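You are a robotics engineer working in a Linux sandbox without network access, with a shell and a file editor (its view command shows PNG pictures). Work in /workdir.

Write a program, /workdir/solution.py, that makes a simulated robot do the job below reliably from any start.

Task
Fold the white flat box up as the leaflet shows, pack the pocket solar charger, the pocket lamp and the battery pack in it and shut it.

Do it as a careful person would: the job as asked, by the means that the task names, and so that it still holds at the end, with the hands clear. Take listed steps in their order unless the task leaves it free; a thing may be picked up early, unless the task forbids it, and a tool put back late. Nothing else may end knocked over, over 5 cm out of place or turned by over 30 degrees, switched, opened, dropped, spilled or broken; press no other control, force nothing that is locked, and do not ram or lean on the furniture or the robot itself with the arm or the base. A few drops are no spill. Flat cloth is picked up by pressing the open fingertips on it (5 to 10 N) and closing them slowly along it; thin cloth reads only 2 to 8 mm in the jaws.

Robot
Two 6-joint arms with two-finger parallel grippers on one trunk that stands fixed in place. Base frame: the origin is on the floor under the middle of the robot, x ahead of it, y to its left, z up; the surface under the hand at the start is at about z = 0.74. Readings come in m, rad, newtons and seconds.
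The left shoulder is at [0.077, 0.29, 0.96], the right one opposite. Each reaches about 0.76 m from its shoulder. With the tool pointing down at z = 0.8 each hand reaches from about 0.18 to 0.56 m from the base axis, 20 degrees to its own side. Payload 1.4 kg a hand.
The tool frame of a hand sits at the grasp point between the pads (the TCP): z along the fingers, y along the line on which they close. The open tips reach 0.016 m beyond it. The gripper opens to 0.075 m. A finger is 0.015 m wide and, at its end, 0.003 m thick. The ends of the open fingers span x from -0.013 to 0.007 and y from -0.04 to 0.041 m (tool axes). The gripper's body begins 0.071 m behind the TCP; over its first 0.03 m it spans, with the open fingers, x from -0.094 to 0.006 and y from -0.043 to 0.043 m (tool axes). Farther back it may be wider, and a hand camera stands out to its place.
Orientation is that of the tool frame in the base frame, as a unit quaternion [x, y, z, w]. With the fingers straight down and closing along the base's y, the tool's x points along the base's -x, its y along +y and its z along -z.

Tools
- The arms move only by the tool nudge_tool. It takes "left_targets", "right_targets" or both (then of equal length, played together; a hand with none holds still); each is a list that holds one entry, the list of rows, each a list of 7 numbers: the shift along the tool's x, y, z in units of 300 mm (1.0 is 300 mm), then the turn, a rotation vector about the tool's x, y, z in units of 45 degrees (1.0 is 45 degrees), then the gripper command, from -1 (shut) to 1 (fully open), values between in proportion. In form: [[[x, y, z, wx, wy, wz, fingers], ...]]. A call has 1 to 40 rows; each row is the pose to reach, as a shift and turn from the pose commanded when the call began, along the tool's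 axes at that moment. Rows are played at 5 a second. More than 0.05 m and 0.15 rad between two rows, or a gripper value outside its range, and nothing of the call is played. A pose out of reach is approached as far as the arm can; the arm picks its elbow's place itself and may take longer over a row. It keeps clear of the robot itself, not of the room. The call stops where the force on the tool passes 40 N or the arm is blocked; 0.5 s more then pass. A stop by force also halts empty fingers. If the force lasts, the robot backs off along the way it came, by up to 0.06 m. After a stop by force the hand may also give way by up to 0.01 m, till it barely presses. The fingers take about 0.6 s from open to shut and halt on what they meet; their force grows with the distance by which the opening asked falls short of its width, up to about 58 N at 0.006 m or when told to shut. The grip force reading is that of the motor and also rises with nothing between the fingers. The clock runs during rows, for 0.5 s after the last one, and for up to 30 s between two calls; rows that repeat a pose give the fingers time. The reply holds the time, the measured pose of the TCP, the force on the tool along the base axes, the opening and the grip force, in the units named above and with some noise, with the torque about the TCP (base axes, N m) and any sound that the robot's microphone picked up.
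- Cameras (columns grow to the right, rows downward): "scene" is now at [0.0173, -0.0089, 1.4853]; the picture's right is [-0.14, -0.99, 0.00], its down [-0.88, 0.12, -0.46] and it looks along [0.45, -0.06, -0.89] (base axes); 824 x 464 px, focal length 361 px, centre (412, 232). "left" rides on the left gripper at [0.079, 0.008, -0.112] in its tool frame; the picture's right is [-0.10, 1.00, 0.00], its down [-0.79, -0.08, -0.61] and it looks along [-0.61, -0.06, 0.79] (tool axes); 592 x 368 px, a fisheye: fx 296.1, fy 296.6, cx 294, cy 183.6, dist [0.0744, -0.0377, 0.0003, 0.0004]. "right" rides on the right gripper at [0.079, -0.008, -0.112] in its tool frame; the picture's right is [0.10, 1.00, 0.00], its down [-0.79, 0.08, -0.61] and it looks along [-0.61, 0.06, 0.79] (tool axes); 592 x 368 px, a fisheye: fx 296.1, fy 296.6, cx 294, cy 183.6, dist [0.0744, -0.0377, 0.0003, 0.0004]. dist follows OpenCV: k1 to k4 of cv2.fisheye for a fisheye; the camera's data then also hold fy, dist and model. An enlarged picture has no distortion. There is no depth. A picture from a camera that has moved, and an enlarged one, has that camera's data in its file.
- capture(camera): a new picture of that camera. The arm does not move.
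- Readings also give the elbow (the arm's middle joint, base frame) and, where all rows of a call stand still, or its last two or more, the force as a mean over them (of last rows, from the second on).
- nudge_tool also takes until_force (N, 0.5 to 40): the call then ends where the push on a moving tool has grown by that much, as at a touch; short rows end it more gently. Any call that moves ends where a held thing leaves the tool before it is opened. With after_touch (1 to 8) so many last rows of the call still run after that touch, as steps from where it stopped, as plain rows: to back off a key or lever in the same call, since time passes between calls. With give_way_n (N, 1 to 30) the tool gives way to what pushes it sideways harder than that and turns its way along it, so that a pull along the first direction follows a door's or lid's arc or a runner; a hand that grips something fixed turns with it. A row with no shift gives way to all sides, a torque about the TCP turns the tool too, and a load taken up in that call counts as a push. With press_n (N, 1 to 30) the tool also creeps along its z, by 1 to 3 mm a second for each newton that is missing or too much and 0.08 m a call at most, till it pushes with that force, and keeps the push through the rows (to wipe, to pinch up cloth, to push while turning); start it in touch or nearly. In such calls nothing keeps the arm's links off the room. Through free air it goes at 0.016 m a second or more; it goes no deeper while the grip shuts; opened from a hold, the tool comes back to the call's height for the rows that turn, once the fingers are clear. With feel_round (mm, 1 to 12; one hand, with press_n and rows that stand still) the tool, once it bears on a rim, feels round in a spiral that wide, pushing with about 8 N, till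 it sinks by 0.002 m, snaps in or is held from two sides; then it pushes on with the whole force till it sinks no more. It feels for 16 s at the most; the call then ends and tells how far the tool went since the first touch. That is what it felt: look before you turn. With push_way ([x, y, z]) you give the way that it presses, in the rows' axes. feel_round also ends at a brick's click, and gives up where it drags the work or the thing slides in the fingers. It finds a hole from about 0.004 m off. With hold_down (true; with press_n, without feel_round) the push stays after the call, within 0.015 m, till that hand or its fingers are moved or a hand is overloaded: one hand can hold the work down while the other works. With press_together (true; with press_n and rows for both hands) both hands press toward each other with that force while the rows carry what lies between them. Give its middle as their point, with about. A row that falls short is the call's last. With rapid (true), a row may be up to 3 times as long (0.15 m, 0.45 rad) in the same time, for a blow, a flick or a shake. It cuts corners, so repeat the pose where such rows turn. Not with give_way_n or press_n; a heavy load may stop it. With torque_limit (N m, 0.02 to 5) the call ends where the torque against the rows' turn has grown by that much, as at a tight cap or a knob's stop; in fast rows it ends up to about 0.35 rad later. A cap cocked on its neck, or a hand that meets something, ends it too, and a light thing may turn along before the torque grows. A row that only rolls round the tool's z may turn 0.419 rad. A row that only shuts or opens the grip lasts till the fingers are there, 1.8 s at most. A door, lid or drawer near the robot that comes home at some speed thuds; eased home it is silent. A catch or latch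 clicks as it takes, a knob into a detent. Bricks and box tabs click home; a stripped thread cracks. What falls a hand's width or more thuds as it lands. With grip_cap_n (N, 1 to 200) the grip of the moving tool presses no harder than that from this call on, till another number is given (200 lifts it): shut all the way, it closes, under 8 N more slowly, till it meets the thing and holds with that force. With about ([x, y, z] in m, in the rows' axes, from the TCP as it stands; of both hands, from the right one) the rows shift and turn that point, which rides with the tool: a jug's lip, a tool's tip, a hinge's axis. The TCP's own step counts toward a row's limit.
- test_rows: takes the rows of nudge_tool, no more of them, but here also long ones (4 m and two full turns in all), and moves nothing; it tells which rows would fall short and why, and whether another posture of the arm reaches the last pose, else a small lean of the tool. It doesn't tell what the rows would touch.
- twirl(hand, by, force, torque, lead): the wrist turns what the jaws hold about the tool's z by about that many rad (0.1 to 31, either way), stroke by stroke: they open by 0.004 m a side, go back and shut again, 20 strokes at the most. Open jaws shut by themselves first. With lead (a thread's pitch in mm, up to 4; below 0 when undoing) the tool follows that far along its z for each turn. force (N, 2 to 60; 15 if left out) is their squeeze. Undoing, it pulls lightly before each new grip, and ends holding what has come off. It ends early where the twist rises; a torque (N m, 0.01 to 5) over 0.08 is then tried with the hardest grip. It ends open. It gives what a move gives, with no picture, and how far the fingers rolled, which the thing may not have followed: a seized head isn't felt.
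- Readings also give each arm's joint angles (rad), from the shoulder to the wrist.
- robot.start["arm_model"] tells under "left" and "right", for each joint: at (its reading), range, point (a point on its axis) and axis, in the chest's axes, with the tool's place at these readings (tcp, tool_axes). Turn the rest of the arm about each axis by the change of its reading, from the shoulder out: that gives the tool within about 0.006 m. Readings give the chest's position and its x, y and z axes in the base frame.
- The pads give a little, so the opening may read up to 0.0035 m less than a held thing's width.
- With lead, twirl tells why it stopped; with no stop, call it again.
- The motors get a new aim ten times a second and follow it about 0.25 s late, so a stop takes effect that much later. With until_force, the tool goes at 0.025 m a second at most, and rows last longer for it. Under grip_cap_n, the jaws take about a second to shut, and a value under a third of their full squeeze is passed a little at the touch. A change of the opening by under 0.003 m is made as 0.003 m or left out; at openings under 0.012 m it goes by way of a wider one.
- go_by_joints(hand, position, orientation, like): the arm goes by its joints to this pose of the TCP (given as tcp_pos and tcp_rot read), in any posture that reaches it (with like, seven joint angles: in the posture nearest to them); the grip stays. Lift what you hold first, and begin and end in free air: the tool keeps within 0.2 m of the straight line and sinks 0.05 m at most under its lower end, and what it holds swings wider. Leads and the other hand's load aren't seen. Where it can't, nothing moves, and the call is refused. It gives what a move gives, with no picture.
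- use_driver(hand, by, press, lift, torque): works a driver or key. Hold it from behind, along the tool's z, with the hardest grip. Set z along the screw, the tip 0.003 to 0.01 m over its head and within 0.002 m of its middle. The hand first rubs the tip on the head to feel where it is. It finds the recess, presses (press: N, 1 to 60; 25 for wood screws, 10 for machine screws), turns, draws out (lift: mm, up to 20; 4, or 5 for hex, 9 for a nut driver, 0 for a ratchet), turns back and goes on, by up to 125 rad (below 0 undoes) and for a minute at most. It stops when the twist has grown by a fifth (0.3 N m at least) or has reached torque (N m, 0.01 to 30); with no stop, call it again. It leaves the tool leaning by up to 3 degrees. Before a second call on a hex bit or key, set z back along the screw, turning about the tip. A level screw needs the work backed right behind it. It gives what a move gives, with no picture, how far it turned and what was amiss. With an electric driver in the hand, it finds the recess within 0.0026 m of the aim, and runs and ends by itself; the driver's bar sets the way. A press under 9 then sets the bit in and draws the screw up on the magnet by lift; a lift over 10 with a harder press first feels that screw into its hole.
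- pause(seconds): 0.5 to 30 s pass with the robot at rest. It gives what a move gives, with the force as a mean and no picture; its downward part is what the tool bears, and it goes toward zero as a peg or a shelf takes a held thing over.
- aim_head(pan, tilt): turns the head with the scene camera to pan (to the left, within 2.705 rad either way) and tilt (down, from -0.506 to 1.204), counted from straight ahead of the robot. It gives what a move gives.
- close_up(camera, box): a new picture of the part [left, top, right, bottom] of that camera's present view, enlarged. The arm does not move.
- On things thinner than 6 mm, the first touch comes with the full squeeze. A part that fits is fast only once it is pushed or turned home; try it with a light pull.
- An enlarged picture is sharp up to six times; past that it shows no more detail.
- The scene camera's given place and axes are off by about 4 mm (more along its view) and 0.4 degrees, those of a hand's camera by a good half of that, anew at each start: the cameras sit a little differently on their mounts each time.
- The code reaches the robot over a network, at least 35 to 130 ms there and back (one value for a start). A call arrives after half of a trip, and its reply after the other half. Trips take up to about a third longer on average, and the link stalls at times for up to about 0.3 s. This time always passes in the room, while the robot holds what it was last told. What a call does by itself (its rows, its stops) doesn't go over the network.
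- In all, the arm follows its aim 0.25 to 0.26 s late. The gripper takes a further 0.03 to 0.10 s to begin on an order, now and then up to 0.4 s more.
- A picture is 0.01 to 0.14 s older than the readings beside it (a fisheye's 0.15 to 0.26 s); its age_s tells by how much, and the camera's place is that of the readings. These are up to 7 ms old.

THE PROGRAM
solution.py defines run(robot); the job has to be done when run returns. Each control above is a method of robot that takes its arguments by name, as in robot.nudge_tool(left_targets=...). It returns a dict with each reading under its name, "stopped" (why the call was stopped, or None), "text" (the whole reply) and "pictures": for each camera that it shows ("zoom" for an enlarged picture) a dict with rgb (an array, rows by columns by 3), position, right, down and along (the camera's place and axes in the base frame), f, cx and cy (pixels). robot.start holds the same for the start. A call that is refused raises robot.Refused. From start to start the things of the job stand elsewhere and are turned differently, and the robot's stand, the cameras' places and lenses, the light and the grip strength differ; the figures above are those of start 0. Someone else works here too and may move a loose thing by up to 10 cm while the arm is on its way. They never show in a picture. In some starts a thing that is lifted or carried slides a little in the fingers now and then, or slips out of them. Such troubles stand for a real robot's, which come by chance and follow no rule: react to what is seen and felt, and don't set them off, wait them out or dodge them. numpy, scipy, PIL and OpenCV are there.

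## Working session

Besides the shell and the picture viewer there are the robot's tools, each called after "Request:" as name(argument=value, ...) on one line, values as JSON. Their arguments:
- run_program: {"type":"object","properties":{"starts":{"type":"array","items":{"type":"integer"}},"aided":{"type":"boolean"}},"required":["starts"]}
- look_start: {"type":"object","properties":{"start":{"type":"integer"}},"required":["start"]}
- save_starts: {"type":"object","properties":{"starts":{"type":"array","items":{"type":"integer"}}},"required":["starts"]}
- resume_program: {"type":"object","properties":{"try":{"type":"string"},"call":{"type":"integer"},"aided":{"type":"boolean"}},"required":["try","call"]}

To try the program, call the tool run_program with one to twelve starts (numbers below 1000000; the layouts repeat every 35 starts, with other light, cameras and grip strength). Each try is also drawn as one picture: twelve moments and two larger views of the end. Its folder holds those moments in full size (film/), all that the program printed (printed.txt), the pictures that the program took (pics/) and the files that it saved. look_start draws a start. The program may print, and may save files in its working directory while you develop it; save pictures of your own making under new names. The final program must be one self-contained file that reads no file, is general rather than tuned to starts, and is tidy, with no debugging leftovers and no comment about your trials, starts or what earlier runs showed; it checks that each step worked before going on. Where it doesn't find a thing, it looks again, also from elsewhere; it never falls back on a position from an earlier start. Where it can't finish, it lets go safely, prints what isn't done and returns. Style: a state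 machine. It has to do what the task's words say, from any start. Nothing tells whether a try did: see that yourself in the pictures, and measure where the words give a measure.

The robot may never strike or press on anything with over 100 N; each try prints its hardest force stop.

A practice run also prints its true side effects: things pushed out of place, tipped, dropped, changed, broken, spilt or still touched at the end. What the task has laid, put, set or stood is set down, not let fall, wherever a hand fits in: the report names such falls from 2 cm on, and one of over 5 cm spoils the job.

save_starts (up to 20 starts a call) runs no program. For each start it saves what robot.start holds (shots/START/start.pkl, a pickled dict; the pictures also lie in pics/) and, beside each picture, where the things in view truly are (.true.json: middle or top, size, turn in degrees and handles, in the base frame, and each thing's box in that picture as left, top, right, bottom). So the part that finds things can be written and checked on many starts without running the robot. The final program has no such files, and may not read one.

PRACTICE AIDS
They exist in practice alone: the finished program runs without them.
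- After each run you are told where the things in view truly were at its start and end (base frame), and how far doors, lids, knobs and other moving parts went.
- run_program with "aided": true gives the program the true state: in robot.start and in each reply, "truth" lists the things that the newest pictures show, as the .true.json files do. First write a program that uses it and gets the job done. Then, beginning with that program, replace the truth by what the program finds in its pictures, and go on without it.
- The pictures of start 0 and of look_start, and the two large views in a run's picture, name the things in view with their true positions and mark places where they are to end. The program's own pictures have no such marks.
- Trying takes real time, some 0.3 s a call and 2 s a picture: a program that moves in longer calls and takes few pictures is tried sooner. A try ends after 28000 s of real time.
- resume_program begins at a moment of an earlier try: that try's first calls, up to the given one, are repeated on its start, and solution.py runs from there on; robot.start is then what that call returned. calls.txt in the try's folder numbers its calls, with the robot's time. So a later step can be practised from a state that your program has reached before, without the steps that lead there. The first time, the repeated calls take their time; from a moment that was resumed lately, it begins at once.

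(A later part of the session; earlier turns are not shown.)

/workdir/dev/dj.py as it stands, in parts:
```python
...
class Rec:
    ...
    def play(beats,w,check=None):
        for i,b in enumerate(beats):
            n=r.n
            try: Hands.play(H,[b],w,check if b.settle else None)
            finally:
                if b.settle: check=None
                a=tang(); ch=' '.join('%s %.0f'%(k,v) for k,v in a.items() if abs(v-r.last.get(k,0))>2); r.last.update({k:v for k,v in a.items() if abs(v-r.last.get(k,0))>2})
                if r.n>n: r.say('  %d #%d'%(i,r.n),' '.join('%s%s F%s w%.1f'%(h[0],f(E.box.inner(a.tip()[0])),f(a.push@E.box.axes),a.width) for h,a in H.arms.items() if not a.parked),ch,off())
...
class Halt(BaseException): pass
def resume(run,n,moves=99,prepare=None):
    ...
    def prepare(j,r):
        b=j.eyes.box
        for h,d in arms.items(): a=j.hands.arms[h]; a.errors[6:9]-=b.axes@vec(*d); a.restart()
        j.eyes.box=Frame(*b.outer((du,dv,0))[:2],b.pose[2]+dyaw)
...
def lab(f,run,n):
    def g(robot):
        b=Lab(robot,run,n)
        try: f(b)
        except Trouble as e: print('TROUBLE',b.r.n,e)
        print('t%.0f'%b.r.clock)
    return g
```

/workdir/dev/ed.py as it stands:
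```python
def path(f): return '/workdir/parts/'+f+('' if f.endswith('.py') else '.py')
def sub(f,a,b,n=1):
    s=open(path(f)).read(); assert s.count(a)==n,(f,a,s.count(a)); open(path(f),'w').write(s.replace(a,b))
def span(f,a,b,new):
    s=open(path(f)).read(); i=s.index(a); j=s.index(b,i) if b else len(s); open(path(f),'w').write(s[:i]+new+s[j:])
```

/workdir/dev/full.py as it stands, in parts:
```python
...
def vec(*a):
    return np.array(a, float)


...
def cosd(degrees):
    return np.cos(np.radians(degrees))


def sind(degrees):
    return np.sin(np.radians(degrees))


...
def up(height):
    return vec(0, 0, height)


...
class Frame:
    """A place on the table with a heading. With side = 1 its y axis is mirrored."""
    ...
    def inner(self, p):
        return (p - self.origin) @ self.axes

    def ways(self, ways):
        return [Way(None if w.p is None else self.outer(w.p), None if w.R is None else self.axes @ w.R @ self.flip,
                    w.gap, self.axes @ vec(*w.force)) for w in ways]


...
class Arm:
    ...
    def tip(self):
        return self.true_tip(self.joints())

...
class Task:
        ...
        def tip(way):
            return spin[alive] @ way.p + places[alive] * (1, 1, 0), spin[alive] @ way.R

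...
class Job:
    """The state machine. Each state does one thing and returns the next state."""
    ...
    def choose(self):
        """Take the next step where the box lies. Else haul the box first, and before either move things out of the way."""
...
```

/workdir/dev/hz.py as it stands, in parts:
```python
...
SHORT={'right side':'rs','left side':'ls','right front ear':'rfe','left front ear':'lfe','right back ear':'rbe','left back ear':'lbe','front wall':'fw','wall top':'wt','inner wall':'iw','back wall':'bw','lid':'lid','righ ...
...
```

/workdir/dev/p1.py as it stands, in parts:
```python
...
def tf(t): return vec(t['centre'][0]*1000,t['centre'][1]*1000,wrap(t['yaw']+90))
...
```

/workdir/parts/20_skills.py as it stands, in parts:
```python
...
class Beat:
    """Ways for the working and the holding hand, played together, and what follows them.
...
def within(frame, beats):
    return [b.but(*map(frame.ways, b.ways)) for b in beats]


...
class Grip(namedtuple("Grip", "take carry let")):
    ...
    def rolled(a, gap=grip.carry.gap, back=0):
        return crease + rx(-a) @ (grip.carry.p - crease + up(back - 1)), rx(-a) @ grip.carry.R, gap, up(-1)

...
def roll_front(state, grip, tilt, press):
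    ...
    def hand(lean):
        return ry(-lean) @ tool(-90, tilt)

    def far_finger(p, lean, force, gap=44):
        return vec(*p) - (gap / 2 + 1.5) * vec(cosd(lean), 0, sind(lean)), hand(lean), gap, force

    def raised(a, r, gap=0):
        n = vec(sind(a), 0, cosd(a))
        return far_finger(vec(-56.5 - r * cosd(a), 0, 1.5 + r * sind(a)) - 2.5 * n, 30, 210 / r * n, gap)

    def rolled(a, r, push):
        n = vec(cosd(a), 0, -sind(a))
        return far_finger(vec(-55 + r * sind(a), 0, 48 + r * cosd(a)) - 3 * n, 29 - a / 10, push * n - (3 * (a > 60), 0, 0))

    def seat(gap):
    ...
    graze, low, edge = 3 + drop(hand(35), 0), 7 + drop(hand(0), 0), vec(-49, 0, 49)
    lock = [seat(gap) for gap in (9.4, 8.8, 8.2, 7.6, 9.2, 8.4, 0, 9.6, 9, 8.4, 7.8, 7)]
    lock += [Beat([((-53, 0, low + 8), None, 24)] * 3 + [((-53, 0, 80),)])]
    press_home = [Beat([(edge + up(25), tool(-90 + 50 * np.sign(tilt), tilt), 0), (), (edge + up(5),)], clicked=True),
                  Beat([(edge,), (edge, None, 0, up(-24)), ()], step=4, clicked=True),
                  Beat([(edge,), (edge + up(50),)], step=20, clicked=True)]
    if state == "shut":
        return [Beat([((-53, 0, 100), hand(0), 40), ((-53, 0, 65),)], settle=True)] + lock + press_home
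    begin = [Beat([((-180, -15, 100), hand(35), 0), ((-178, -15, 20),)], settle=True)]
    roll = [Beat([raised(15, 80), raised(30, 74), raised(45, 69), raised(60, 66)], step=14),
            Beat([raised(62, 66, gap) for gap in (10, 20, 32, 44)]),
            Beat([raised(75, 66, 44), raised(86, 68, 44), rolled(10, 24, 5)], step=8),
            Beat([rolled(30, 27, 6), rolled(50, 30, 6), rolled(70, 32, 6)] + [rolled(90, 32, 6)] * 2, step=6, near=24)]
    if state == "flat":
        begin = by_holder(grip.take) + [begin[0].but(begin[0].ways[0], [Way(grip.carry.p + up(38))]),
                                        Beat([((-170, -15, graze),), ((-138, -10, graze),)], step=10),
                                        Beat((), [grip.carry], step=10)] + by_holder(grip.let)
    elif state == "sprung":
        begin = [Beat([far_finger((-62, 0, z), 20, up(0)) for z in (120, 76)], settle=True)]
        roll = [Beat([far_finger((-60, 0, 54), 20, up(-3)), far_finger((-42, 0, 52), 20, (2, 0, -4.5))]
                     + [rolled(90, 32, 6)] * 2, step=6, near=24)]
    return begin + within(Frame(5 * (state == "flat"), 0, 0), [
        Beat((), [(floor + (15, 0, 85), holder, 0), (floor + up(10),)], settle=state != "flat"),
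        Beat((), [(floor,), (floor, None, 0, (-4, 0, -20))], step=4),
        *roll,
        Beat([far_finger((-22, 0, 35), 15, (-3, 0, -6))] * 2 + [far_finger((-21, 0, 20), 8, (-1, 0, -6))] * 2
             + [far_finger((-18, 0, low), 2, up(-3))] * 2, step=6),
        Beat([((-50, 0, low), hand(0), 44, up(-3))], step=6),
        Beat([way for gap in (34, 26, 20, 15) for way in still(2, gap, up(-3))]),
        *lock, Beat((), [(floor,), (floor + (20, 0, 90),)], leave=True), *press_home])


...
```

```bash
cd /workdir; cat parts/25_play.py; cat parts/50_job.py
```

```text
def item_grip(size, tilt, back, skew=None):
    """A grip across a thing that lies along its frame's x axis. With a skew it is a stretch for the thing's near end."""
    width, slack = size[1], abs(skew or 0) * 0.8
    R = tool(180 * back + (skew or 0), tilt)
    u, z = (9 - tilt / 4, 4 + max(drop(R, 0) - 2, 0)) if skew is None else (10, 6 + drop(R, 0))
    p, wide = rz(180 * back) @ vec(u, (skew or 0) * -0.14, z), min(width + 22 + slack, 75)
    take = [Beat([(p + up(75), R, wide), (p + up(40),)], settle=True),
            Beat([(p,)] + still(4, width - 5), step=12, jaws=(width - 4.5, width + 2.5 + slack))]
    return Grip(take, Way(p + up(28), R, width - 5),
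                [Beat([(p + up(12),), (p + up(2 if skew is None else 0),), ()], step=8),
                 Beat(still(3, min(width + 7 + slack, 75)) + [(p + up(75),)], step=25)])


# ---------------------------------------------------------------------------------------------------- the hands

class Hands(Body):
    """Plays skills, and finds ways through free air between them."""

    def __init__(self, robot):
        super().__init__(robot)
        self.room = None

    def sweep(self, hand, q, stops, gap):
        """Fingertip poses along which the joints turn evenly from stop to stop, never dipping between them."""
        arm, ways = self.arms[hand], []
        for stop in stops:
            goal, low = arm.posture(stop.p, stop.R)[0], min(arm.true_tip(q)[0][2], stop.p[2])
            for share in np.linspace(0, 1, int(abs(goal - q).max() / 0.12) + 2)[1:-1]:
                p, R = arm.true_tip(q + share * (goal - q))
                ways.append(Way(np.maximum(p, (-np.inf, -np.inf, low)), R, gap))
            ways.append(Way(stop.p, stop.R, gap))
            q = goal
        return ways

    def route(self, hand, goal, over=110):
        """The ways from where a hand is to a pose, over the things on the table and clear of the other arm."""
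        arm, other = self.arms[hand], self.arms[OTHER[hand]].figure()
        here = arm.aim
        if np.linalg.norm((goal.p - here.p)[:2]) < 40 and np.linalg.norm(turn_of(here.R.T @ goal.R)) < 0.5:
            return [goal]
        ends = [Way(np.maximum(w.p, (-np.inf, -np.inf, over)), w.R) for w in (here, goal)]
        ends = [high if arm.posture(high.p, high.R)[1] > 1 else w for high, w in zip(ends, (here, goal))]
        first, last = arm.posture(ends[0].p, here.R)[0], arm.posture(*ends[1][:2])[0]
        midways, best = [arm.true_tip(first + share * (last - first)) for share in (0.25, 0.75)], None
        detours = [[]] + [[Way(np.maximum(p, (-np.inf, -np.inf, over)) + up(rise) - pull * unit((p - arm.points[0]) * (1, 1, 0)), R)
                           for p, R in midways] for rise in (0, 60, 120) for pull in (50, 100, 0, 160, -50)] + [[arm.rest()]]
        for detour in detours:
            ways = [Way(ends[0].p, here.R)] + self.sweep(hand, first, detour + ends[1:], goal.gap)
            p, R = np.array([w.p for w in ways]), np.array([w.R for w in ways])
            _, joints, corners = arm.posture(p, R)
            balls = arm.balls(p, R, 50, corners)
            room = min(apart(balls, other).min() - 10, 10 * joints.min(),
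                       self.room.clearance(balls).min() if self.room else np.inf)
            if best is None or room > best[0] + 3:
                best = room, ways
            if room > 12:
                break
        if best[0] < -15:
            raise Trouble("the %s hand finds no free way" % hand)
        return best[1] + [goal]

    def go(self, hand, goal):
        self.move({hand: self.route(hand, goal)})
        self.arms[hand].anchor()
        self.arms[hand].parked = False

    def park(self, *hands):
        for hand in hands or HANDS:
            if not self.arms[hand].parked:
                self.go(hand, self.arms[hand].rest())
                self.arms[hand].parked = True

    def let_go(self):
        """Wherever the hands are: stop pushing, open what they hold and draw them back."""
        busy = {h: arm for h, arm in self.arms.items() if not arm.parked}
        for arm in busy.values():
            arm.restart()
        if busy:
            self.move({h: [Way()] * 2 + [Way(gap=max(arm.gap, arm.width + 24 * (arm.width > 0.8)))] * 4
                       for h, arm in busy.items()})
        for hand, arm in sorted(busy.items(), key=lambda item: -item[1].aim.p[2]):
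            p, R = arm.aim[:2]
            if p[2] < 100:
                self.move({hand: [Way(p - 35 * R[:, 2]), Way((p - 35 * R[:, 2]) * (1, 1, 0) + up(max(p[2] + 35, 100)))]}, 20)

    def play(self, beats, worker, check=None):
        """Play a skill. The check is made as soon as a hand has settled over its work."""
        for beat in beats:
            if beat.clicked not in (None, self.clicked):
                continue
            ways = {h: w for h, w in zip((worker, OTHER[worker]), beat.ways) if w}
            for hand, (first, *_) in ways.items():
                if self.arms[hand].parked:
                    self.go(hand, first)
            self.move(ways, beat.step)
            if beat.settle:
                self.settle(list(ways))
                if check:
                    check = check()
            if beat.wait:
                self.wait(beat.wait)
            arm = self.arms[next(iter(ways))]
            if beat.jaws and not beat.jaws[0] <= arm.width <= beat.jaws[1]:
                raise Trouble("the %s jaws read %.1f mm" % (arm.name, arm.width))
            if np.linalg.norm(arm.tip()[0] - arm.aim.p) > beat.near:
                raise Trouble("the %s hand has slipped off the card" % arm.name)
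            if beat.leave:
                self.park(arm.name)


# ---------------------------------------------------------------------------------------------------- the steps

class Fold:
    """A step of the leaflet: the angles that it should leave, the least that will do, and what else it may leave."""

    item = None

    def __init__(self, name, result, least, skills, state=lambda angles: None, mishaps=()):
        self.name, self.result, self.least, self.state, self.mishaps = name, result, least, state, mishaps
        self.variants = functools.lru_cache(None)(lambda state: tasks_of(skills(state)))
        self.tries = 0

    def done(self, eyes):
        return all(eyes.angles[panel] >= angle for panel, angle in self.least.items())

    def tasks(self, planner):
        return self.variants(self.state(planner.eyes.angles))

    def outcomes(self, angles):
        return [{**angles, **change} for change in (self.result, {}, *self.mishaps)]


class Lock(Fold):
    """A fold that is only done once its tabs have clicked."""

    def done(self, eyes):
        return super().done(eyes) and eyes.hands.clicked


class Pack:
    """The step of laying one thing in the tray."""

    def __init__(self, item):
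        self.name, self.item, self.tries = "pack the " + item, item, 0
        self.slot = Frame(4, ITEMS[item].slot, 0)
        self.lays = [Task(within(self.slot, lift.grip.take), lift.worker, lift.grip) for lift in lifts(item)]

    def done(self, eyes):
        return eyes.in_tray(eyes.items[self.item])

    def take_for(self, lay, takes):
        """The easiest grip with the same hand at the same slant."""
        alike = [(ease, take) for ease, take in takes
                 if take.worker == lay.worker and take.grip.slant() == lay.grip.slant()]
        return max(alike, key=lambda rated: rated[0])[1] if alike else None

    def tasks(self, planner):
        takes = planner.takes(self.item, lifts(self.item))
        return [lay for lay in self.lays if self.take_for(lay, takes)] or self.lays


def side_step(side):
    wall = SIDES[side] + " side"

    def skills(flat):
        return [on_side(side, fold_side(heading, tilt, holder, flat))
                for heading, holder in ((0, 0), (0, -90), (180, 90), (180, 180)) for tilt in (12, 24, 36)]

    return Fold("fold up the " + wall, {wall: 82}, {wall: 71}, skills, lambda angles: angles[wall] < 14, [{wall: 25}])


def ears_step(side):
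    ears = {-1: SIDES[side] + " front ear", 1: SIDES[side] + " back ear"}

    def skills(starts):
        return [on_side(side, fold_ears(grip_on_side(1, wall_grip(u, -97, tool(heading, 28), CARD)), dict(starts), tilt))
                for u, heading in ((25, 0), (-25, 180)) for tilt in (10, 18, 26)]

    def starts(angles):
        return tuple((end, round(angles[ear], -1)) for end, ear in ears.items() if angles[ear] < 74)

    return Fold("turn in the %s ears" % SIDES[side], dict.fromkeys(ears.values(), 88), dict.fromkeys(ears.values(), 74),
                skills, starts, [{ears[-1]: 88}])


def front_step():
    def skills(state):
        return [on_side(side, roll_front(state, wall_grip(20, -97, tool(0, 28), CARD), tilt, tool(*press)))
                for side in SIDES for tilt in (-5, 8, 20) for press in ((-90, 5), (90, 5), (-90, 14))]

    def state(angles):
        rolled = angles["front wall"] + angles["wall top"] + angles["inner wall"]
        if angles["front wall"] < 18:
            return "flat"
        return "raised" if rolled < 120 else "sprung" if rolled < 235 else "shut"

    def front(*angles):
        return dict(zip(("front wall", "wall top", "inner wall"), angles))

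    locked = {**front(89, 88, 91), **{name + part: 89 for name in SIDES.values() for part in (" side", " front ear")}}
    return Lock("roll the front wall over and lock it", locked, front(80, 45, 45), skills, state,
                [front(51, 51, 62), front(45, 0, 0), front(48, 35, 10)])


def wing_step(side):
    def skills(_):
        return [on_side(side, fold_edge(wall_grip(-53, -60, tool(*holder), DOUBLE_WALL), Frame(165, -92, 0), 102, *worker))
                for holder in itertools.product((90, -90), (5, 28)) for worker in itertools.product((0, 180), (5, 20, 35))]

    wing = SIDES[side] + " wing"
    return Fold("bend up the " + wing, {wing: 55}, {wing: 40}, skills)


def flap_step():
    def skills(_):
        return [fold_edge(wall_grip(-53, v, tool(*holder), DOUBLE_WALL), Frame(204.6, 0, 90), 140, *worker)
                for v in (-60, 60) for holder in itertools.product((90, -90), (5, 28))
                for worker in itertools.product((0, 180), (5, 20, 35))]

    return Fold("bend up the flap", {"flap": 78}, {"flap": 62}, skills)


def lid_step():
    def skills(state):
        return [on_side(side, shut_lid(*state, *slants))
                for side in SIDES for slants in itertools.product((20, 28, 35), (-8, 0), (42, 48))]

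    def state(angles):
        if angles["back wall"] < 14:
            return "open", 2 * round(angles["flap"] / 2) if angles["flap"] > 60 else 78
        return "half raised" if angles["back wall"] < 55 else "raised" if angles["lid"] < 52 else "wings in", 78

    def lid(back, top, wings, flap):
        return {"back wall": back, "lid": top, "left wing": wings, "right wing": wings, "flap": flap}

    return Fold("shut the lid", lid(90, 90, 87, 90), {"back wall": 80, "lid": 81}, skills, state,
                [lid(83, 66, 87, 70), lid(73, 31, 50, 76), lid(60, 10, 55, 76), lid(25, 0, 55, 78)])


def make_stages():
    """The leaflet's order. The steps within a stage may come in any order."""
    return [[side_step(side) for side in SIDES], [ears_step(side) for side in SIDES], [front_step()],
            [wing_step(side) for side in SIDES] + [flap_step()], [Pack(item) for item in ITEMS], [lid_step()]]


# ---------------------------------------------------------------------------------------------------- the job

class Job:
    """The state machine. Each state does one thing and returns the next state."""

    MOST_TRIES, MOST_TROUBLES, MOST_MOVES = 5, 20, 55
    CARRY = 84

    def __init__(self, robot):
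        self.hands = Hands(robot)
        self.eyes, self.planner, self.stages = Eyes(self.hands), None, make_stages()
        self.calibrations = {h: Calibration(arm, robot.start["pictures"][h]) for h, arm in self.hands.arms.items()}
        self.first_look = robot.start["pictures"]["scene"], self.hands.figures()
        self.uncalibrated = list(HANDS)
        self.step = self.task = self.path = self.item = self.target = None
        self.expected, self.troubles, self.moves = None, 0, 0

    def run(self):
        state = self.survey
        while state:
            try:
                state = state()
            except Trouble as trouble:
                print("While in '%s': %s." % (state.__name__, trouble))
                self.troubles += 1
                if self.task:
                    self.task.failures += 1
                state = None if state == self.give_up else self.recover
        undone = [step.name for stage in self.stages for step in stage if not (self.planner and step.done(self.eyes))]
        print("Not done: %s." % "; ".join(undone) if undone else "The box is folded, packed and shut.")

    def survey(self):
        hands, eyes = self.hands, self.eyes
        hands.park("left")
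        hands.go("right", hands.arms["right"].aside())
        eyes.find_blank()
        eyes.find_items(list(ITEMS))
        sights = [eyes.sight(eyes.capture(eyes.GAZES[0])), eyes.sight(*self.first_look)]
        hands.park()
        hands.room = eyes.room = Room([eyes.sight(eyes.capture(eyes.GAZES[0])), *sights], eyes.loose())
        self.planner = Planner(hands.arms, eyes)
        return self.calibrate

    def calibrate(self):
        """One hand looks at the flat blank from many sides, to learn where its readings are wrong."""
        hands, hand, box = self.hands, self.uncalibrated[0], self.eyes.box
        calibration = self.calibrations[hand]
        calibration.forget()
        for way in calibration.poses(box, hands.room, hands.arms[OTHER[hand]].figure()):
            hands.go(hand, way)
            hands.move({hand: [Way(), Way()]})
            calibration.add(hands.call("capture", camera=hand)["pictures"][hand], box)
        following = self.inspect()
        if abs(self.eyes.box.outer(RIM) - box.outer(RIM)).max() > 8:
            raise Trouble("the box has moved")
        if len(calibration.sightings) < 5:
            raise Trouble("the %s hand saw too little of the box" % hand)
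        self.uncalibrated.pop(0)
        return following if self.uncalibrated else self.choose

    def inspect(self):
        """Draw the hands back, and see how the box is folded and where everything lies."""
        eyes, self.task = self.eyes, None
        self.hands.park()
        guesses, free = self.expected or ([eyes.angles], [])
        sight = eyes.find_box(guesses, free)
        self.expected = None
        if eyes.angles["back wall"] < 14:
            missing = eyes.spot(sight, ITEMS, 0.8)
            if missing:
                eyes.find_items(missing)
        return self.calibrate if self.uncalibrated else self.choose

    def choose(self):
        """Take the next step where the box lies. Else haul the box first, and before either move things out of the way."""
        eyes, planner = self.eyes, self.planner
        while len(self.stages) > 2 and all(step.done(eyes) for step in self.stages[0]):
            self.stages.pop(0)
        stages = [steps for steps in ([step for step in stage if not step.done(eyes)] for stage in self.stages) if steps]
        self.moves += 1
        if not stages:
            return None
        if self.moves > self.MOST_MOVES or any(step.tries >= self.MOST_TRIES for step in stages[0]):
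            return self.give_up
        doable = [step for step in stages[0] if not step.item or planner.takes(step.item, lifts(step.item))]
        for name in planner.far_things() + ([] if doable else [step.item for step in stages[0]]):
            if self.plan_shift(name, [], []):
                return self.shift
        options = [(step, task) for step in doable for task in [planner.pick(step.tasks(planner), eyes.box)] if task]
        if options:
            self.step, task = min(options, key=lambda option: len(planner.touched(option[1], eyes.box)))
            legs, tasks = [], [task] + [task for _, task in options]
        else:
            stages[0] = doable or stages[0]
            legs, tasks = planner.hauls([[step.tasks(planner) for step in stage] for stage in stages])
        for name in planner.in_the_way(legs, tasks):
            if name not in planner.stuck:
                return self.shift if self.plan_shift(name, legs, tasks) else self.choose
        if legs:
            self.task, self.path = legs[0]
            return self.haul
        self.task = tasks[0]
        self.step.tries += 1
        return self.pack if self.step.item else self.fold

    def plan_shift(self, name, legs, tasks):
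        planner = self.planner
        found = name not in planner.stuck and planner.shift(name, planner.sweep(legs, tasks, self.eyes.box))
        if found:
            self.item, (self.task, self.target) = name, found
        return found

    def fold(self):
        self.hands.clicked = False
        self.expected = self.step.outcomes(self.eyes.angles), list(self.step.least)
        self.hands.play(within(self.eyes.box, self.task.beats), self.task.worker, self.eyes.confirm_box)
        return self.inspect

    def haul(self):
        hands, eyes, hand, grip = self.hands, self.eyes, self.task.worker, self.task.grip
        hands.play(within(eyes.box, grip.take), hand, eyes.confirm_box)
        hands.move({hand: [Frame(*pose).ways([grip.carry])[0] for pose in fine_path(self.path)]})
        eyes.box_lies_at(Frame(*self.path[-1]))
        hands.play(within(eyes.box, grip.let), hand)
        self.planner.stuck.clear()
        return self.inspect

    def shift(self):
        self.carry(self.item, self.task, self.task.grip, self.target, lambda: None)
        self.planner.stuck.clear()
        return self.inspect

    def pack(self):
        step, box = self.step, self.eyes.box
        take = step.take_for(self.task, self.planner.takes(step.item, lifts(step.item)))
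        slot = Frame(*box.outer(step.slot.origin)[:2], box.pose[2])
        self.carry(step.item, take, self.task.grip, slot, self.eyes.confirm_box)
        return self.inspect

    def carry(self, name, take, grip, target, check):
        """Take a thing and, if the check passes, set it down at the target, with the grip as it is to be there."""
        hands, hand, (hover, seize) = self.hands, take.worker, take.grip.take
        hands.play(within(self.eyes.items[name], [hover]), hand)
        origin = self.eyes.confirm_item(name, self.calibrations[hand])
        hands.play(within(origin, [Beat(hover.ways[0][-1:]), seize]), hand)
        start, end = (way._replace(p=way.p * (1, 1, 0) + up(self.CARRY))
                      for way in origin.ways([take.grip.carry]) + target.ways([grip.carry]))
        try:
            hands.move({hand: [start]})
            hands.move({hand: hands.route(hand, end, self.CARRY)})
            hands.settle([hand])
            if hands.arms[hand].width < seize.jaws[0]:
                raise Trouble("the %s has slipped from the fingers" % name)
            check()
        except Trouble:
            if hands.arms[hand].width >= seize.jaws[0]:
                hands.move({hand: hands.route(hand, start, self.CARRY)})
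                hands.play(within(origin, take.grip.let), hand)
            raise
        self.eyes.items[name] = target
        hands.play(within(target, grip.let), hand)

    def recover(self):
        if self.troubles > self.MOST_TROUBLES:
            return self.give_up
        self.hands.let_go()
        return self.inspect if self.planner else self.survey

    def give_up(self):
        self.hands.let_go()
        self.hands.park()


def run(robot):
    Job(robot).run()
```

```bash
cd /workdir; cat dev/ed.py; cat dev/hz.py | head -30; cat dev/build.py
cat > dev/t0.py <<'EOF'
from ed import *
span('20_skills','    begin = [Beat([((-180, -15, 100)','    if state == "flat":\n        begin = by_holder','''    begin = [Beat([((-180, -15, 100), hand(35), 0), ((-178, -15, 20),)], settle=True)]
    roll = [Beat([raised(6, 77)] + [raised(a, 75) for a in (20, 33, 46, 58)], step=14),
            Beat([raised(60, 75, gap) for gap in (8, 16, 25, 34, 44)]),
            Beat([raised(73, 75, 44), raised(86, 75, 44), rolled(10, 29, 4)], step=8),
            Beat([rolled(30, 30, 5), rolled(50, 31, 6), rolled(70, 32, 6)] + [rolled(90, 32, 6)] * 2, step=6, near=24)]
''')
span('20_skills','        Beat([far_finger((-22, 0, 35), 15','        *lock, Beat((), [(floor,), (floor + (20','''        Beat([far_finger((-25, 0, 42), 20, (-1.5, 0, -7), 38), far_finger((-27, 0, 38), 18, (-1, 0, -8), 32)], step=6),
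        Beat([far_finger((-28, 0, 26), 12, up(-9), 29)] * 2, step=6),
        Beat([far_finger((-29, 0, 14), 5, up(-9), 28)] * 2, step=6),
        Beat([((-45, 0, low), hand(0), 26, up(-6))] * 2, step=6),
        Beat([((u, 0, low), None, gap, up(-3)) for u, gap in ((-48, 20), (-48, 20), (-51, 15), (-51, 15))], jaws=(0, 19)),
''')
EOF
cd dev && python3 t0.py && cd .. && python3 dev/build.py && cat > solution.py <<'EOF'
import sys; sys.path.insert(0,'/workdir/dev')
from dj import *
Job.MOST_TROUBLES=0
run=resume('131_start144',262,1)
EOF
python3 -c "import solution"
```

```text
def path(f): return '/workdir/parts/'+f+('' if f.endswith('.py') else '.py')
def sub(f,a,b,n=1):
    s=open(path(f)).read(); assert s.count(a)==n,(f,a,s.count(a)); open(path(f),'w').write(s.replace(a,b))
def span(f,a,b,new):
    s=open(path(f)).read(); i=s.index(a); j=s.index(b,i) if b else len(s); open(path(f),'w').write(s[:i]+new+s[j:])
"""dev harness on top of parts/"""
import sys,os,pickle; sys.path.insert(0,'/workdir/dev')
from full import *
np.set_printoptions(precision=1,suppress=True,linewidth=200)
SHORT={'right side':'rs','left side':'ls','right front ear':'rfe','left front ear':'lfe','right back ear':'rbe','left back ear':'lbe','front wall':'fw','wall top':'wt','inner wall':'iw','back wall':'bw','lid':'lid','right lid wing':'rw','left lid wing':'lw','lid flap':'fl'}
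CAL={'left':vec(0.2,0.3,0.5,3.7,-0.4,-2.0, 19.7,2.2,-4.2, 0.8,-0.8,0),'right':vec(0.2,-0.1,0.5,0,0.9,-0.1, 3.6,1.4,-3.3, -0.1,-0.4,0)}
class NoRoom:
    def clearance(s,balls,push=0):
        b=balls[...,:17,:]; r=Arm.RADII[:17]
        return np.minimum((np.hypot(np.maximum(b[...,0]-170,0),np.maximum(b[...,2]-130,0))-r).min(-1)-2*push,2*((b[...,2]-r)[...,4:13].min(-1)-3))
class Dev(Hands):
    def __init__(s,robot,cal=True):
        Hands.__init__(s,robot); s.n=0; s.truth={}; s.note(robot.start); s.scene={k:v for k,v in robot.start['pictures']['scene'].items() if k!='rgb'}
        s.room=NoRoom()
        for h,a in s.arms.items():
            c=CAL[h]*cal; a.errors[:12]=np.r_[np.radians(c[:6]),c[6:9],np.radians(c[9:])]; a.restart()
        s.find()
    def note(s,r):
        for t in r.get('truth') or []: s.truth[t['name'].replace('white flat box ','')]=t
    def call(s,name,**kw):
        r=Hands.call(s,name,**kw); s.n+=1; s.note(r); s.clock=r.get('clock',0)
        if r.get('stopped'): print(' STOP',s.n,r['stopped'][:90])
        for l in r['text'].split('\n'):
            if any(k in l.lower() for k in('click','sound','thud','out of reach')): print(' TEXT',l[:200])
        return r
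    def find(s):
        t=s.truth['white flat box']; s.box=Frame(t['centre'][0]*1000,t['centre'][1]*1000,wrap(t['yaw']+90))
    def item(s,name):
        t=s.truth[name]; return Frame(t['centre'][0]*1000,t['centre'][1]*1000,wrap(t['yaw']+90))
    def ang(s,*keys):
import glob,sys
def build(out='/workdir/dev/full.py'):
    open(out,'w').write(''.join(open(f).read() for f in sorted(glob.glob('/workdir/parts/*.py'))))
if __name__=='__main__': build(*sys.argv[1:])
```

Request:
resume_program(try="131_start144", call=262, aided=true)

```text
start 144: the program ran to its end; ended at 606 s after 43 calls; force stops 0; side effects: none; picture: runs/133_start144/film.png
truly, at the start (base frame, m): white flat box middle [0.452, -0.299, 0.741], turned 149.0 degrees; pocket solar charger middle [0.345, 0.033, 0.748], turned -172.0 degrees; white flat box inside top [0.451, -0.301, 0.743], turned 149.0 degrees; pocket lamp middle [0.5, -0.009, 0.749], turned -72.0 degrees; battery pack middle [0.69, -0.032, 0.749], turned 150.0 degrees; white flat box right side middle [0.35, -0.239, 0.741], turned to 0.0 degrees (shut 90.0, open 0.0); white flat box right back ear middle [0.31, -0.306, 0.741], turned to 0.0 degrees (shut 90.0, open 0.0); white flat box right front ear middle [0.391, -0.168, 0.741], turned to -0.0 degrees (shut 90.0, open 0.0); white flat box right lid wing middle [0.28, -0.378, 0.741], turned to 0.0 degrees (shut 90.0, open 0.0); white flat box back wall middle [0.412, -0.368, 0.741], turned to -0.0 degrees (shut 90.0, open 0.0); white flat box front wall middle [0.493, -0.231, 0.741], turned to -0.0 degrees (shut 90.0, open 0.0); white flat box lid middle [0.374, -0.431, 0.741], turned to -0.0 degrees (shut 90.0, open 0.0); white flat box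 wall top middle [0.506, -0.209, 0.741], turned to -0.0 degrees (shut 90.0, open 0.0); white flat box inner wall middle [0.519, -0.187, 0.741], turned to -0.0 degrees (shut 90.0, open 0.0); white flat box lid flap middle [0.338, -0.491, 0.741], turned to 0.0 degrees (shut 90.0, open 0.0); white flat box left side middle [0.555, -0.36, 0.741], turned to 0.0 degrees (shut 90.0, open 0.0)
truly, at the end (base frame, m): white flat box middle [0.429, -0.011, 0.741], turned -152.0 degrees; pocket solar charger middle [0.368, -0.517, 0.748], turned 61.0 degrees; white flat box inside top [0.43, -0.012, 0.743], turned -152.0 degrees; pocket lamp middle [0.488, -0.575, 0.749], turned -119.0 degrees; battery pack middle [0.566, -0.559, 0.749], turned 17.0 degrees; white flat box right lid wing middle [0.406, -0.199, 0.742], turned to 0.2 degrees (shut 90.0, open 0.0); white flat box lid flap middle [0.533, -0.208, 0.743], turned to 0.1 degrees (shut 90.0, open 0.0); white flat box right back ear middle [0.389, -0.093, 0.767], turned to 87.5 degrees (shut 90.0, open 0.0); white flat box lid middle [0.501, -0.146, 0.742], turned to 0.5 degrees (shut 90.0, open 0.0)
truly, parts that move: white flat box right side turns from 90 (shut) to 0 (open) degrees: 0 at the start, 0 to 90.7 on the way, 82.5 at the end; white flat box right back ear turns from 90 (shut) to 0 (open) degrees: 0 at the start, 0 to 87.6 on the way, 87.5 at the end; white flat box right front ear turns from 90 (shut) to 0 (open) degrees: -0 at the start, -0 to 105.7 on the way, 87.5 at the end; white flat box right lid wing turns from 90 (shut) to 0 (open) degrees: 0 at the start, 0 to 0.2 on the way, 0.2 at the end; white flat box back wall turns from 90 (shut) to 0 (open) degrees: -0 at the start, -0.1 to 1.1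 on the way, 0.1 at the end; white flat box front wall turns from 90 (shut) to 0 (open) degrees: -0 at the start, -0.1 to 92.1 on the way, 51.5 at the end; white flat box lid turns from 90 (shut) to 0 (open) degrees: -0 at the start, -0 to 0.8 on the way, 0.5 at the end; white flat box wall top turns from 90 (shut) to 0 (open) degrees: -0 at the start, -0 to 98.7 on the way, 57.7 at the end
li/l4 [fw51 wt24/58 iw55/9] Not done: roll the front wall over and lock it; bend up the right wing; bend up the left wing; bend up the flap; pack the solar charger; pack the lamp; pack the battery pack; shut the lid.
t602
```

```bash
cd /workdir; sed -n 9,60p runs/133_start144/trace.txt | cut -c1-170
```

```text
  6 #276 l(-142 -10 1) F(1 -0 -1) w0.0 r(16 -8 13) F(-1 1 -1) w0.0  box(5 -3 0|2)
  7 #277 l(-142 -10 1) F(1 1 0) w0.0 r(15 -10 -3) F(-3 1 -19) w0.0 fw 5 box(5 -3 0|0)
  8 #278 l(-99 -7 64) F(4 1 0) w0.0 r(15 -10 -3) F(-2 -1 -19) w0.0 fw 45 wt 12 iw 10 box(5 -3 0|0)
  9 #279 l(-104 -0 61) F(-1 1 -0) w43.5 r(15 -10 -3) F(-3 0 -19) w0.0 fw 63 wt 6 iw 5 box(5 -3 0|0)
  10 #280 l(-63 -1 71) F(2 -2 0) w43.5 r(15 -10 -3) F(-2 0 -18) w0.0 rfe 91 fw 91 lfe 91 box(5 -3 0|0)
  11 #281 l(-48 0 45) F(0 1 -7) w43.7 r(15 -10 -3) F(-2 0 -18) w0.0 rfe 105 wt 59 iw 12 lfe 105 box(5 -3 0|0)
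  12 #282 l(-41 0 43) F(5 1 -14) w32.2 r(15 -10 -3) F(-1 -1 -18) w0.0 wt 65 iw 14 ls 84 box(5 -3 0|0)
  13 #283 l(-39 -0 43) F(5 0 -17) w29.0 r(15 -10 -3) F(-2 0 -18) w0.0 rs 85 wt 67 iw 18 box(5 -3 0|0)
  14 #284 l(-39 -0 43) F(7 0 -20) w28.8 r(15 -10 -3) F(-1 -0 -19) w0.0 iw 24 box(5 -3 0|0)
  15 #285 l(-37 0 43) F(5 1 -17) w25.5 r(15 -10 -3) F(-3 -0 -19) w0.0 wt 70 ls 86 box(5 -3 0|0)
  16 #286 l(-38 1 44) F(2 0 -17) w15.6 r(15 -10 -3) F(-3 -0 -18) w0.0 rs 87 rfe 102 wt 76 iw 15 lfe 102 box(5 -3 0|0)
  17 #287 l(-41 2 42) F(2 2 -28) w9.0 r(15 -10 -3) F(-3 -1 -18) w0.0 rfe 97 wt 79 iw 11 lfe 98 box(5 -3 0|0)
  18 #288 l(-39 2 42) F(2 2 -28) w8.0 r(15 -10 -3) F(-3 1 -18) w0.0 rs 89 rfe 94 wt 89 ls 89 lfe 95 box(5 -3 0|0)
  19 #289 l(-39 1 41) F(3 1 -28) w8.0 r(15 -10 -3) F(-3 -0 -18) w0.0  box(5 -3 0|0)
  20 #290 l(-39 2 42) F(2 1 -26) w8.3 r(15 -10 -3) F(-3 -1 -19) w0.0 rfe 92 wt 94 lfe 92 box(5 -3 0|0)
  21 #291 l(-39 2 41) F(2 1 -28) w8.5 r(15 -10 -3) F(-3 -0 -18) w0.0  box(5 -3 0|0)
  22 #292 l(-39 1 41) F(3 1 -27) w9.0 r(15 -10 -3) F(-2 -1 -19) w0.0  box(5 -3 0|0)
  23 #293 l(-42 2 40) F(2 1 -28) w0.0 r(15 -10 -3) F(-2 -0 -18) w0.0 wt 99 box(5 -3 0|0)
  24 #294 l(-37 2 40) F(2 2 -28) w9.9 r(15 -10 -3) F(-3 -1 -17) w0.0  box(5 -3 0|0)
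  25 #295 l(-35 1 41) F(3 2 -28) w9.9 r(15 -10 -3) F(-2 -2 -18) w0.0  box(5 -3 0|0)
  26 #296 l(-37 2 41) F(2 2 -26) w7.6 r(15 -10 -3) F(-3 -1 -18) w0.0  box(5 -3 0|0)
  27 #297 l(-37 2 40) F(3 1 -28) w7.6 r(15 -10 -3) F(-2 -1 -18) w0.0  box(5 -3 0|0)
  28 #298 l(-39 2 39) F(2 2 -27) w6.9 r(15 -10 -3) F(-2 -1 -17) w0.0  box(5 -3 0|0)
  29 #299 l(-53 1 77) F(0 -0 2) w23.7 r(15 -10 -3) F(-3 -0 -19) w0.0 rs 83 rfe 88 fw 55 wt 60 ls 81 lfe 88 box(5 -3 0|0)
  30 #301 l(-52 0 77) F(0 0 0) w23.7 fw 52 wt 58 box(5 -3 0|0)
  agree #303 0.97
  seen #304 [424.  -16.  -62.5] fw51 wt24/58 iw55/9 
```

```bash
cd /workdir; sed -n 51,105p runs/131_start144/trace.txt | cut -c1-150; grep -h "rs 1[0-9][0-9]\|ls 1[0-9][0-9]" runs/1[0-3]*/trace.txt | cut -c1-140 | head -20
```

```text
== rs/l18 #170 t293 [ 405.5 -140.5  138.8] 4
  agree #175 0.94
  0 #175 l(74 -127 18) F(-1 -0 -0) w39.8  
  1 #176 l(78 -128 3) F(-1 -0 -6) w39.8  
  2 #177 l(77 -120 3) F(-1 3 -3) w40.0  
  3 #178 l(79 -118 0) F(0 2 -7) w38.4  
  4 #180 l(74 -110 19) F(-0 0 -2) w38.4 rs 49 box(0 3 -2|0)
  5 #181 l(75 -120 10) F(1 -1 0) w38.4 rs 20 box(2 2 -1|0)
  6 #185 l(76 -121 9) F(0 0 0) w38.4 r(-29 54 15) F(0 1 -0) w0.0  box(2 2 -1|0)
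  7 #186 l(76 -121 9) F(0 -0 2) w38.4 r(-26 55 2) F(2 -1 -9) w0.0  box(2 2 -1|0)
  8 #187 l(76 -98 59) F(2 0 0) w42.3 r(-27 55 2) F(1 1 -9) w0.0  box(2 1 -1|0)
  9 #190 l(-2 -160 12) F(0 1 1) w0.0 r(-26 55 2) F(2 -1 -9) w0.0  box(2 1 -1|0)
  10 #192 l(4 -78 13) F(1 9 -11) w0.0 r(-27 55 2) F(1 -2 -12) w0.0 rs 142 rbe -15 rfe -15 box(2 1 -2|0)
  11 #193 l(1 -123 93) F(4 1 0) w0.0 r(-30 85 97) F(-0 -0 -0) w0.0 rs 82 rbe -2 rfe -2 box(3 9 -2|0)
  agree #196 0.92
  seen #197 [ 398.  -146.   136.8] rs82 
== le/r10 #197 t345 [ 398.  -146.   136.8] 3
  agree #202 0.91
  0 #202 l(26 -96 56) F(0 -0 0) w35.9  
  1 #203 l(24 -97 30) F(1 -0 -1) w2.1 rs 90 
  2 #204 l(24 -96 30) F(1 1 -4) w2.1  
  3 #208 l(24 -97 30) F(0 0 -6) w2.1 r(-90 96 58) F(-1 -2 -0) w39.8  
  4 #209 l(24 -97 30) F(0 1 -4) w2.1 r(-92 96 28) F(-1 -0 -1) w2.1 ls 90 
  5 #211 l(24 -96 30) F(1 -0 -5) w2.1 r(-22 79 29) F(-1 -1 0) w2.1 lfe 151 
  6 #212 l(24 -96 30) F(1 1 -5) w2.1 r(-58 62 91) F(-1 0 0) w23.9 ls 81 lfe 88 
  7 #215 l(24 -96 30) F(-1 -1 -4) w2.1 r(89 98 57) F(1 -0 -0) w40.0  
  8 #216 l(24 -96 30) F(1 1 -4) w2.1 r(89 98 27) F(1 -0 0) w2.1 ls 90 
  9 #218 l(24 -96 30) F(-0 0 -5) w2.1 r(19 80 27) F(0 1 0) w2.1 lbe 152 
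  10 #219 l(24 -96 30) F(-0 0 -4) w2.1 r(52 62 90) F(1 -0 1) w23.9 ls 81 lbe 88 
  11 #220 l(23 -96 100) F(1 -1 1) w36.1 r(53 62 89) F(1 -0 -0) w23.9 rs 82 
  agree #223 0.94
  seen #224 [ 397.5 -146.5  137.2] lfe89 lbe87 
== Hr(418,-6,-63) #224 t414 [ 397.5 -146.5  137.2] 
  agree #229 0.95
  0 #229 r(0 -97 57) F(1 3 1) w36.1  
  1 #230 r(-1 -98 31) F(0 -1 -1) w2.1 rs 90 
  0 #232 r(3 -97 98) F(1 1 1) w36.1 rs 82 box(4 2 1|0)
  agree #234 0.95
  seen #235 [423.  -10.  -62.7]  
== re/r16 #235 t441 [423.  -10.  -62.7] 9
  agree #240 0.95
  0 #240 l(-25 97 57) F(0 1 1) w36.1  
  1 #241 l(-23 100 28) F(-1 1 0) w2.1 ls 90 
  2 #242 l(-24 100 28) F(-3 -2 -4) w2.1  
  3 #246 l(-23 100 28) F(-2 -1 -5) w2.1 r(-89 -97 58) F(-1 0 0) w40.0  
  4 #247 l(-24 100 27) F(-2 0 -5) w2.1 r(-91 -96 27) F(-1 0 0) w2.1 rs 90 
  5 #249 l(-24 99 27) F(-2 -1 -4) w2.1 r(-22 -78 27) F(-0 0 0) w2.1 rfe 151 
  6 #250 l(-24 99 27) F(-1 -1 -5) w2.1 r(-55 -60 91) F(0 0 1) w23.9 rs 82 rfe 88 
  7 #253 l(-24 99 27) F(-2 -0 -4) w2.1 r(89 -98 56) F(1 0 0) w40.0  
  8 #254 l(-24 99 27) F(-1 0 -5) w2.1 r(89 -96 27) F(-0 -1 -1) w2.1 rs 89 
  9 #256 l(-24 99 27) F(-1 -1 -5) w2.1 r(20 -78 28) F(1 1 -1) w2.1 rbe 152 
  10 #257 l(-24 99 27) F(-1 -0 -4) w2.1 r(54 -62 92) F(1 1 0) w23.9 rs 82 rbe 88 
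  11 #258 l(-23 99 100) F(1 1 0) w36.1 r(54 -62 92) F(-0 1 -0) w23.9 ls 81 
  agree #261 0.97
  seen #262 [423.   -9.5 -62.5] rfe87 rbe89 
  10 #188 l(-36 54 -0) F(1 -1 -12) w0.0 r(-2 -77 16) F(-1 8 -12) w0.0 rfe -19 rs 143 rbe -19 box(0 1 -1|0)
  10 #229 l(-1 71 18) F(-1 -5 -10) w0.0 r(-33 -54 -0) F(1 0 -11) w0.0 lfe -22 ls 144 lbe -22 box(5 -3 -1|0)
  10 #122 l(-27 -56 2) F(-0 4 -14) w0.0 r(1 78 12) F(2 -9 -9) w0.0 ls 139 lbe -9 lfe -9 box(-2 -4 1|0)
  10 #192 l(4 -78 13) F(1 9 -11) w0.0 r(-27 55 2) F(1 -2 -12) w0.0 rs 142 rbe -15 rfe -15 box(2 1 -2|0)
```

```bash
cd /workdir; cat > dev/fr.py <<'EOF'
"""front wall lab: play the chosen task, the roll way by way"""
from dj import *
def far(b,h):
    a=b.H.arms[h]; p,R=a.tip(); t=b.r.truth['white flat box']; pose=tf(t)+b.r.bias; B=Frame(*pose)
    y=R[:,1]*np.sign(R[:,1]@B.axes[:,0]); return B.inner(p+y*a.width/2),B.inner(p-y*a.width/2),a.push@B.axes,a.width
def front(split=(8,16),stop=99,prepare=None,run_='131_start144',n=262):
    def f(b):
        j=b.j
        if prepare: prepare(j,b.r)
        j.choose(); task=j.task; b.H.clicked=False; chk=b.E.confirm_box
        for i,beat in enumerate(within(b.E.box,task.beats)):
            if i>stop: break
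            if beat.clicked not in(None,b.H.clicked): continue
            parts=[beat]
            if split[0]<=i<=split[1] and not beat.ways[1]:
                parts=[Beat([w],step=beat.step) for w in beat.ways[0]]
            for pt in parts:
                b.H.play([pt],task.worker,chk if pt.settle else None)
                if pt.settle: chk=None
                if i>=7 and pt.ways[0]:
                    F,N,push,w=far(b,task.worker); a={SHORT[k]:t['now'] for k,t in b.r.truth.items() if k in SHORT}
                    print(i,'far %.0f %.0f near %.0f w%.0f F %.0f %.0f|'%(F[0],F[2],N[0],w,push[0],push[2]),*['%.0f'%a[k] for k in('fw','wt','iw','rs','rfe')],'C'*b.H.clicked)
        b.r.aim_head(pan=2.5,tilt=0)
    return lab(f,run_,n)
EOF
cat > dev/t0.py <<'EOF'
from ed import *
span('20_skills','        Beat([far_finger((-25, 0, 42), 20','        *lock, Beat((), [(floor,), (floor + (20','''        Beat([far_finger((-20, 0, 42), 18, (-2, 0, -7)), far_finger((-21, 0, 34), 15, (-2, 0, -7))], step=6),
        Beat([far_finger((-21, 0, 30), 10, up(-7), 39), far_finger((-23, 0, 22), 6, up(-7), 35),
              far_finger((-25, 0, 14), 3, up(-6), 32), ((-43, 0, low), hand(0), 30, up(-4))], step=6),
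        Beat([((-58 + gap / 2, 0, low), None, gap, up(-3)) for gap in (25, 20, 15, 15)], jaws=(0, 19)),
''')
EOF
cd dev && python3 t0.py && cd .. && python3 dev/build.py && cat > solution.py <<'EOF'
import sys; sys.path.insert(0,'/workdir/dev')
from fr import *
run=front((10,14),19)
EOF
python3 -c "import solution"
```

```text
(no output)
```

Request:
resume_program(try="131_start144", call=262, aided=true)

```text
start 144: the program ran to its end; ended at 585 s after 41 calls; force stops 0; side effects: pk box is still touched; pk box front is still touched; pk box inner is still touched; picture: runs/134_start144/film.png
truly, at the start (base frame, m): white flat box middle [0.452, -0.299, 0.741], turned 149.0 degrees; pocket solar charger middle [0.345, 0.033, 0.748], turned -172.0 degrees; white flat box inside top [0.451, -0.301, 0.743], turned 149.0 degrees; pocket lamp middle [0.5, -0.009, 0.749], turned -72.0 degrees; battery pack middle [0.69, -0.032, 0.749], turned 150.0 degrees; white flat box right side middle [0.35, -0.239, 0.741], turned to 0.0 degrees (shut 90.0, open 0.0); white flat box right back ear middle [0.31, -0.306, 0.741], turned to 0.0 degrees (shut 90.0, open 0.0); white flat box right front ear middle [0.391, -0.168, 0.741], turned to -0.0 degrees (shut 90.0, open 0.0); white flat box right lid wing middle [0.28, -0.378, 0.741], turned to 0.0 degrees (shut 90.0, open 0.0); white flat box back wall middle [0.412, -0.368, 0.741], turned to -0.0 degrees (shut 90.0, open 0.0); white flat box front wall middle [0.493, -0.231, 0.741], turned to -0.0 degrees (shut 90.0, open 0.0); white flat box lid middle [0.374, -0.431, 0.741], turned to -0.0 degrees (shut 90.0, open 0.0); white flat box wall top middle [0.506, -0.209, 0.741], turned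 to -0.0 degrees (shut 90.0, open 0.0); white flat box inner wall middle [0.519, -0.187, 0.741], turned to -0.0 degrees (shut 90.0, open 0.0); white flat box lid flap middle [0.338, -0.491, 0.741], turned to 0.0 degrees (shut 90.0, open 0.0); white flat box left side middle [0.555, -0.36, 0.741], turned to 0.0 degrees (shut 90.0, open 0.0)
truly, at the end (base frame, m): white flat box middle [0.429, -0.009, 0.741], turned -152.0 degrees; white flat box inside top [0.43, -0.011, 0.743], turned -152.0 degrees; white flat box wall top middle [0.404, 0.038, 0.787], turned to 89.9 degrees (shut 90.0, open 0.0); white flat box inner wall middle [0.409, 0.029, 0.766], turned to 71.1 degrees (shut 90.0, open 0.0); white flat box front wall middle [0.402, 0.041, 0.764], turned to 88.9 degrees (shut 90.0, open 0.0); white flat box back wall middle [0.466, -0.079, 0.742], turned to 0.3 degrees (shut 90.0, open 0.0); white flat box left front ear middle [0.464, 0.07, 0.764], turned to 89.5 degrees (shut 90.0, open 0.0); white flat box right back ear middle [0.391, -0.091, 0.764], turned to 87.5 degrees (shut 90.0, open 0.0); white flat box right front ear middle [0.344, 0.006, 0.764], turned to 89.5 degrees (shut 90.0, open 0.0); white flat box left back ear middle [0.517, -0.024, 0.764], turned to 87.5 degrees (shut 90.0, open 0.0); white flat box right side middle [0.343, -0.054, 0.764], turned to 89.1 degrees (shut 90.0, open 0.0); white flat box left side middle [0.515, 0.036, 0.764], turned to 89.1 degrees (shut 90.0, open 0.0); white flat box lid middle [0.5, -0.145, 0.742], turned to 0.3 degrees (shut 90.0, open 0.0); white flat box right lid wing middle [0.406, -0.198, 0.742], turned to 0.2 degrees (shut 90.0, open 0.0); white flat box left lid wing middle [0.597, -0.097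, 0.742], turned to 0.3 degrees (shut 90.0, open 0.0); white flat box lid flap middle [0.533, -0.206, 0.743], turned to -0.0 degrees (shut 90.0, open 0.0)
truly, parts that move: white flat box right side turns from 90 (shut) to 0 (open) degrees: 0 at the start, 0 to 91.7 on the way, 89.1 at the end; white flat box right back ear turns from 90 (shut) to 0 (open) degrees: 0 at the start, 0 to 87.6 on the way, 87.5 at the end; white flat box right front ear turns from 90 (shut) to 0 (open) degrees: -0 at the start, -0 to 118.1 on the way, 89.5 at the end; white flat box right lid wing turns from 90 (shut) to 0 (open) degrees: 0 at the start, 0 to 0.2 on the way, 0.2 at the end; white flat box back wall turns from 90 (shut) to 0 (open) degrees: -0 at the start, -0.1 to 1.1 on the way, 0.3 at the end; white flat box front wall turns from 90 (shut) to 0 (open) degrees: -0 at the start, -0 to 93.3 on the way, 88.9 at the end; white flat box lid turns from 90 (shut) to 0 (open) degrees: -0 at the start, -0 to 0.9 on the way, 0.3 at the end; white flat box wall top turns from 90 (shut) to 0 (open) degrees: -0 at the start, -0 to 99.3 on the way, 89.9 at the end
8 far -99 67 near -99 w0 F 2 -0| 51 10 9 82 87 
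9 far -89 74 near -125 w44 F 1 0| 64 6 5 82 87 
10 far -77 78 near -114 w44 F 3 1| 72 6 5 82 87 
10 far -60 80 near -97 w44 F 2 1| 84 6 5 82 88 
10 far -48 81 near -86 w44 F 5 -0| 91 8 6 82 91 
11 far -39 79 near -78 w44 F 4 -3| 93 13 10 82 109 
11 far -30 73 near -69 w44 F 3 -4| 93 26 13 82 118 
11 far -33 62 near -74 w44 F 1 -5| 93 39 11 82 112 
11 far -31 52 near -72 w44 F -0 -8| 92 59 12 82 105 
11 far -31 52 near -72 w44 F 0 -7| 92 59 12 82 105 
12 far -30 50 near -72 w44 F 3 -13| 92 60 15 82 106 
12 far -29 49 near -72 w44 F 6 -16| 92 61 18 83 106 
13 far -28 47 near -66 w38 F 6 -14| 92 65 20 84 106 
13 far -28 45 near -63 w35 F 6 -17| 92 66 23 85 106 
13 far -28 42 near -60 w32 F 6 -16| 91 74 22 88 106 
13 far -28 41 near -56 w28 F 4 -16| 91 76 22 89 106 
14 far -29 41 near -55 w26 F 2 -15| 91 78 21 89 104 
14 far -34 40 near -55 w22 F 2 -15| 91 83 21 91 103 
14 far -38 40 near -55 w18 F 3 -15| 91 87 22 92 102 
14 far -38 40 near -55 w18 F 2 -16| 91 88 21 92 101 
15 far -47 40 near -55 w8 F 4 -28| 91 83 11 88 96 
16 far -45 39 near -56 w12 F 3 -29| 91 99 17 90 93 
17 far -44 37 near -56 w13 F 4 -28| 91 99 24 91 90 
18 far -45 33 near -57 w12 F 4 -26| 90 98 58 91 90 
19 far -41 21 near -57 w16 F 2 -20| 89 91 69 89 90 
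t585
```

```bash
cd /workdir; cat > dev/t0.py <<'EOF'
from ed import *
sub('20_skills','''    def rolled(a, r, push):
        n = vec(cosd(a), 0, -sind(a))
        return far_finger(vec(-55 + r * sind(a), 0, 48 + r * cosd(a)) - 3 * n, 29 - a / 10, push * n - (3 * (a > 60), 0, 0))
''','''    def rolled(a, r, push):
        n, lean = vec(cosd(a), 0, -sind(a)), np.interp(a, (0, 45, 90), (29, 24, 4))
        return far_finger(vec(-55 + r * sind(a), 0, 48 + r * cosd(a)) - 3 * n, lean, push * n, 44 + a / 20)
''')
span('20_skills','            Beat([raised(73, 75, 44)','    if state == "flat":\n        begin = by_holder','''            Beat([raised(73, 75, 44), raised(86, 75, 44), rolled(10, 29, 3.5)], step=8),
            Beat([rolled(30, 31, 4.5), rolled(50, 33, 5), rolled(70, 34, 5.5)] + [rolled(90, 34, 6)] * 2, step=6, near=24)]
''')
span('20_skills','        Beat([far_finger((-20, 0, 42), 18','        *lock, Beat((), [(floor,), (floor + (20','''        Beat([far_finger((-21, 0, 42), 0, (-1, 0, -8), 48), far_finger((-22, 0, 34), 0, (-1, 0, -8))], step=6),
        Beat([far_finger((-22, 0, 30), 0, up(-7), 39), far_finger((-23, 0, 22), 0, up(-7), 35),
              far_finger((-25, 0, 14), 0, up(-6), 32), ((-43, 0, low), hand(0), 30, up(-4))], step=6),
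        Beat([((-58 + gap / 2, 0, low), None, gap, up(-3)) for gap in (25, 20, 15, 15)], jaws=(0, 19)),
''')
EOF
cd dev && python3 t0.py && cd .. && python3 dev/build.py && python3 -c "import solution"
```

```text
(no output)
```

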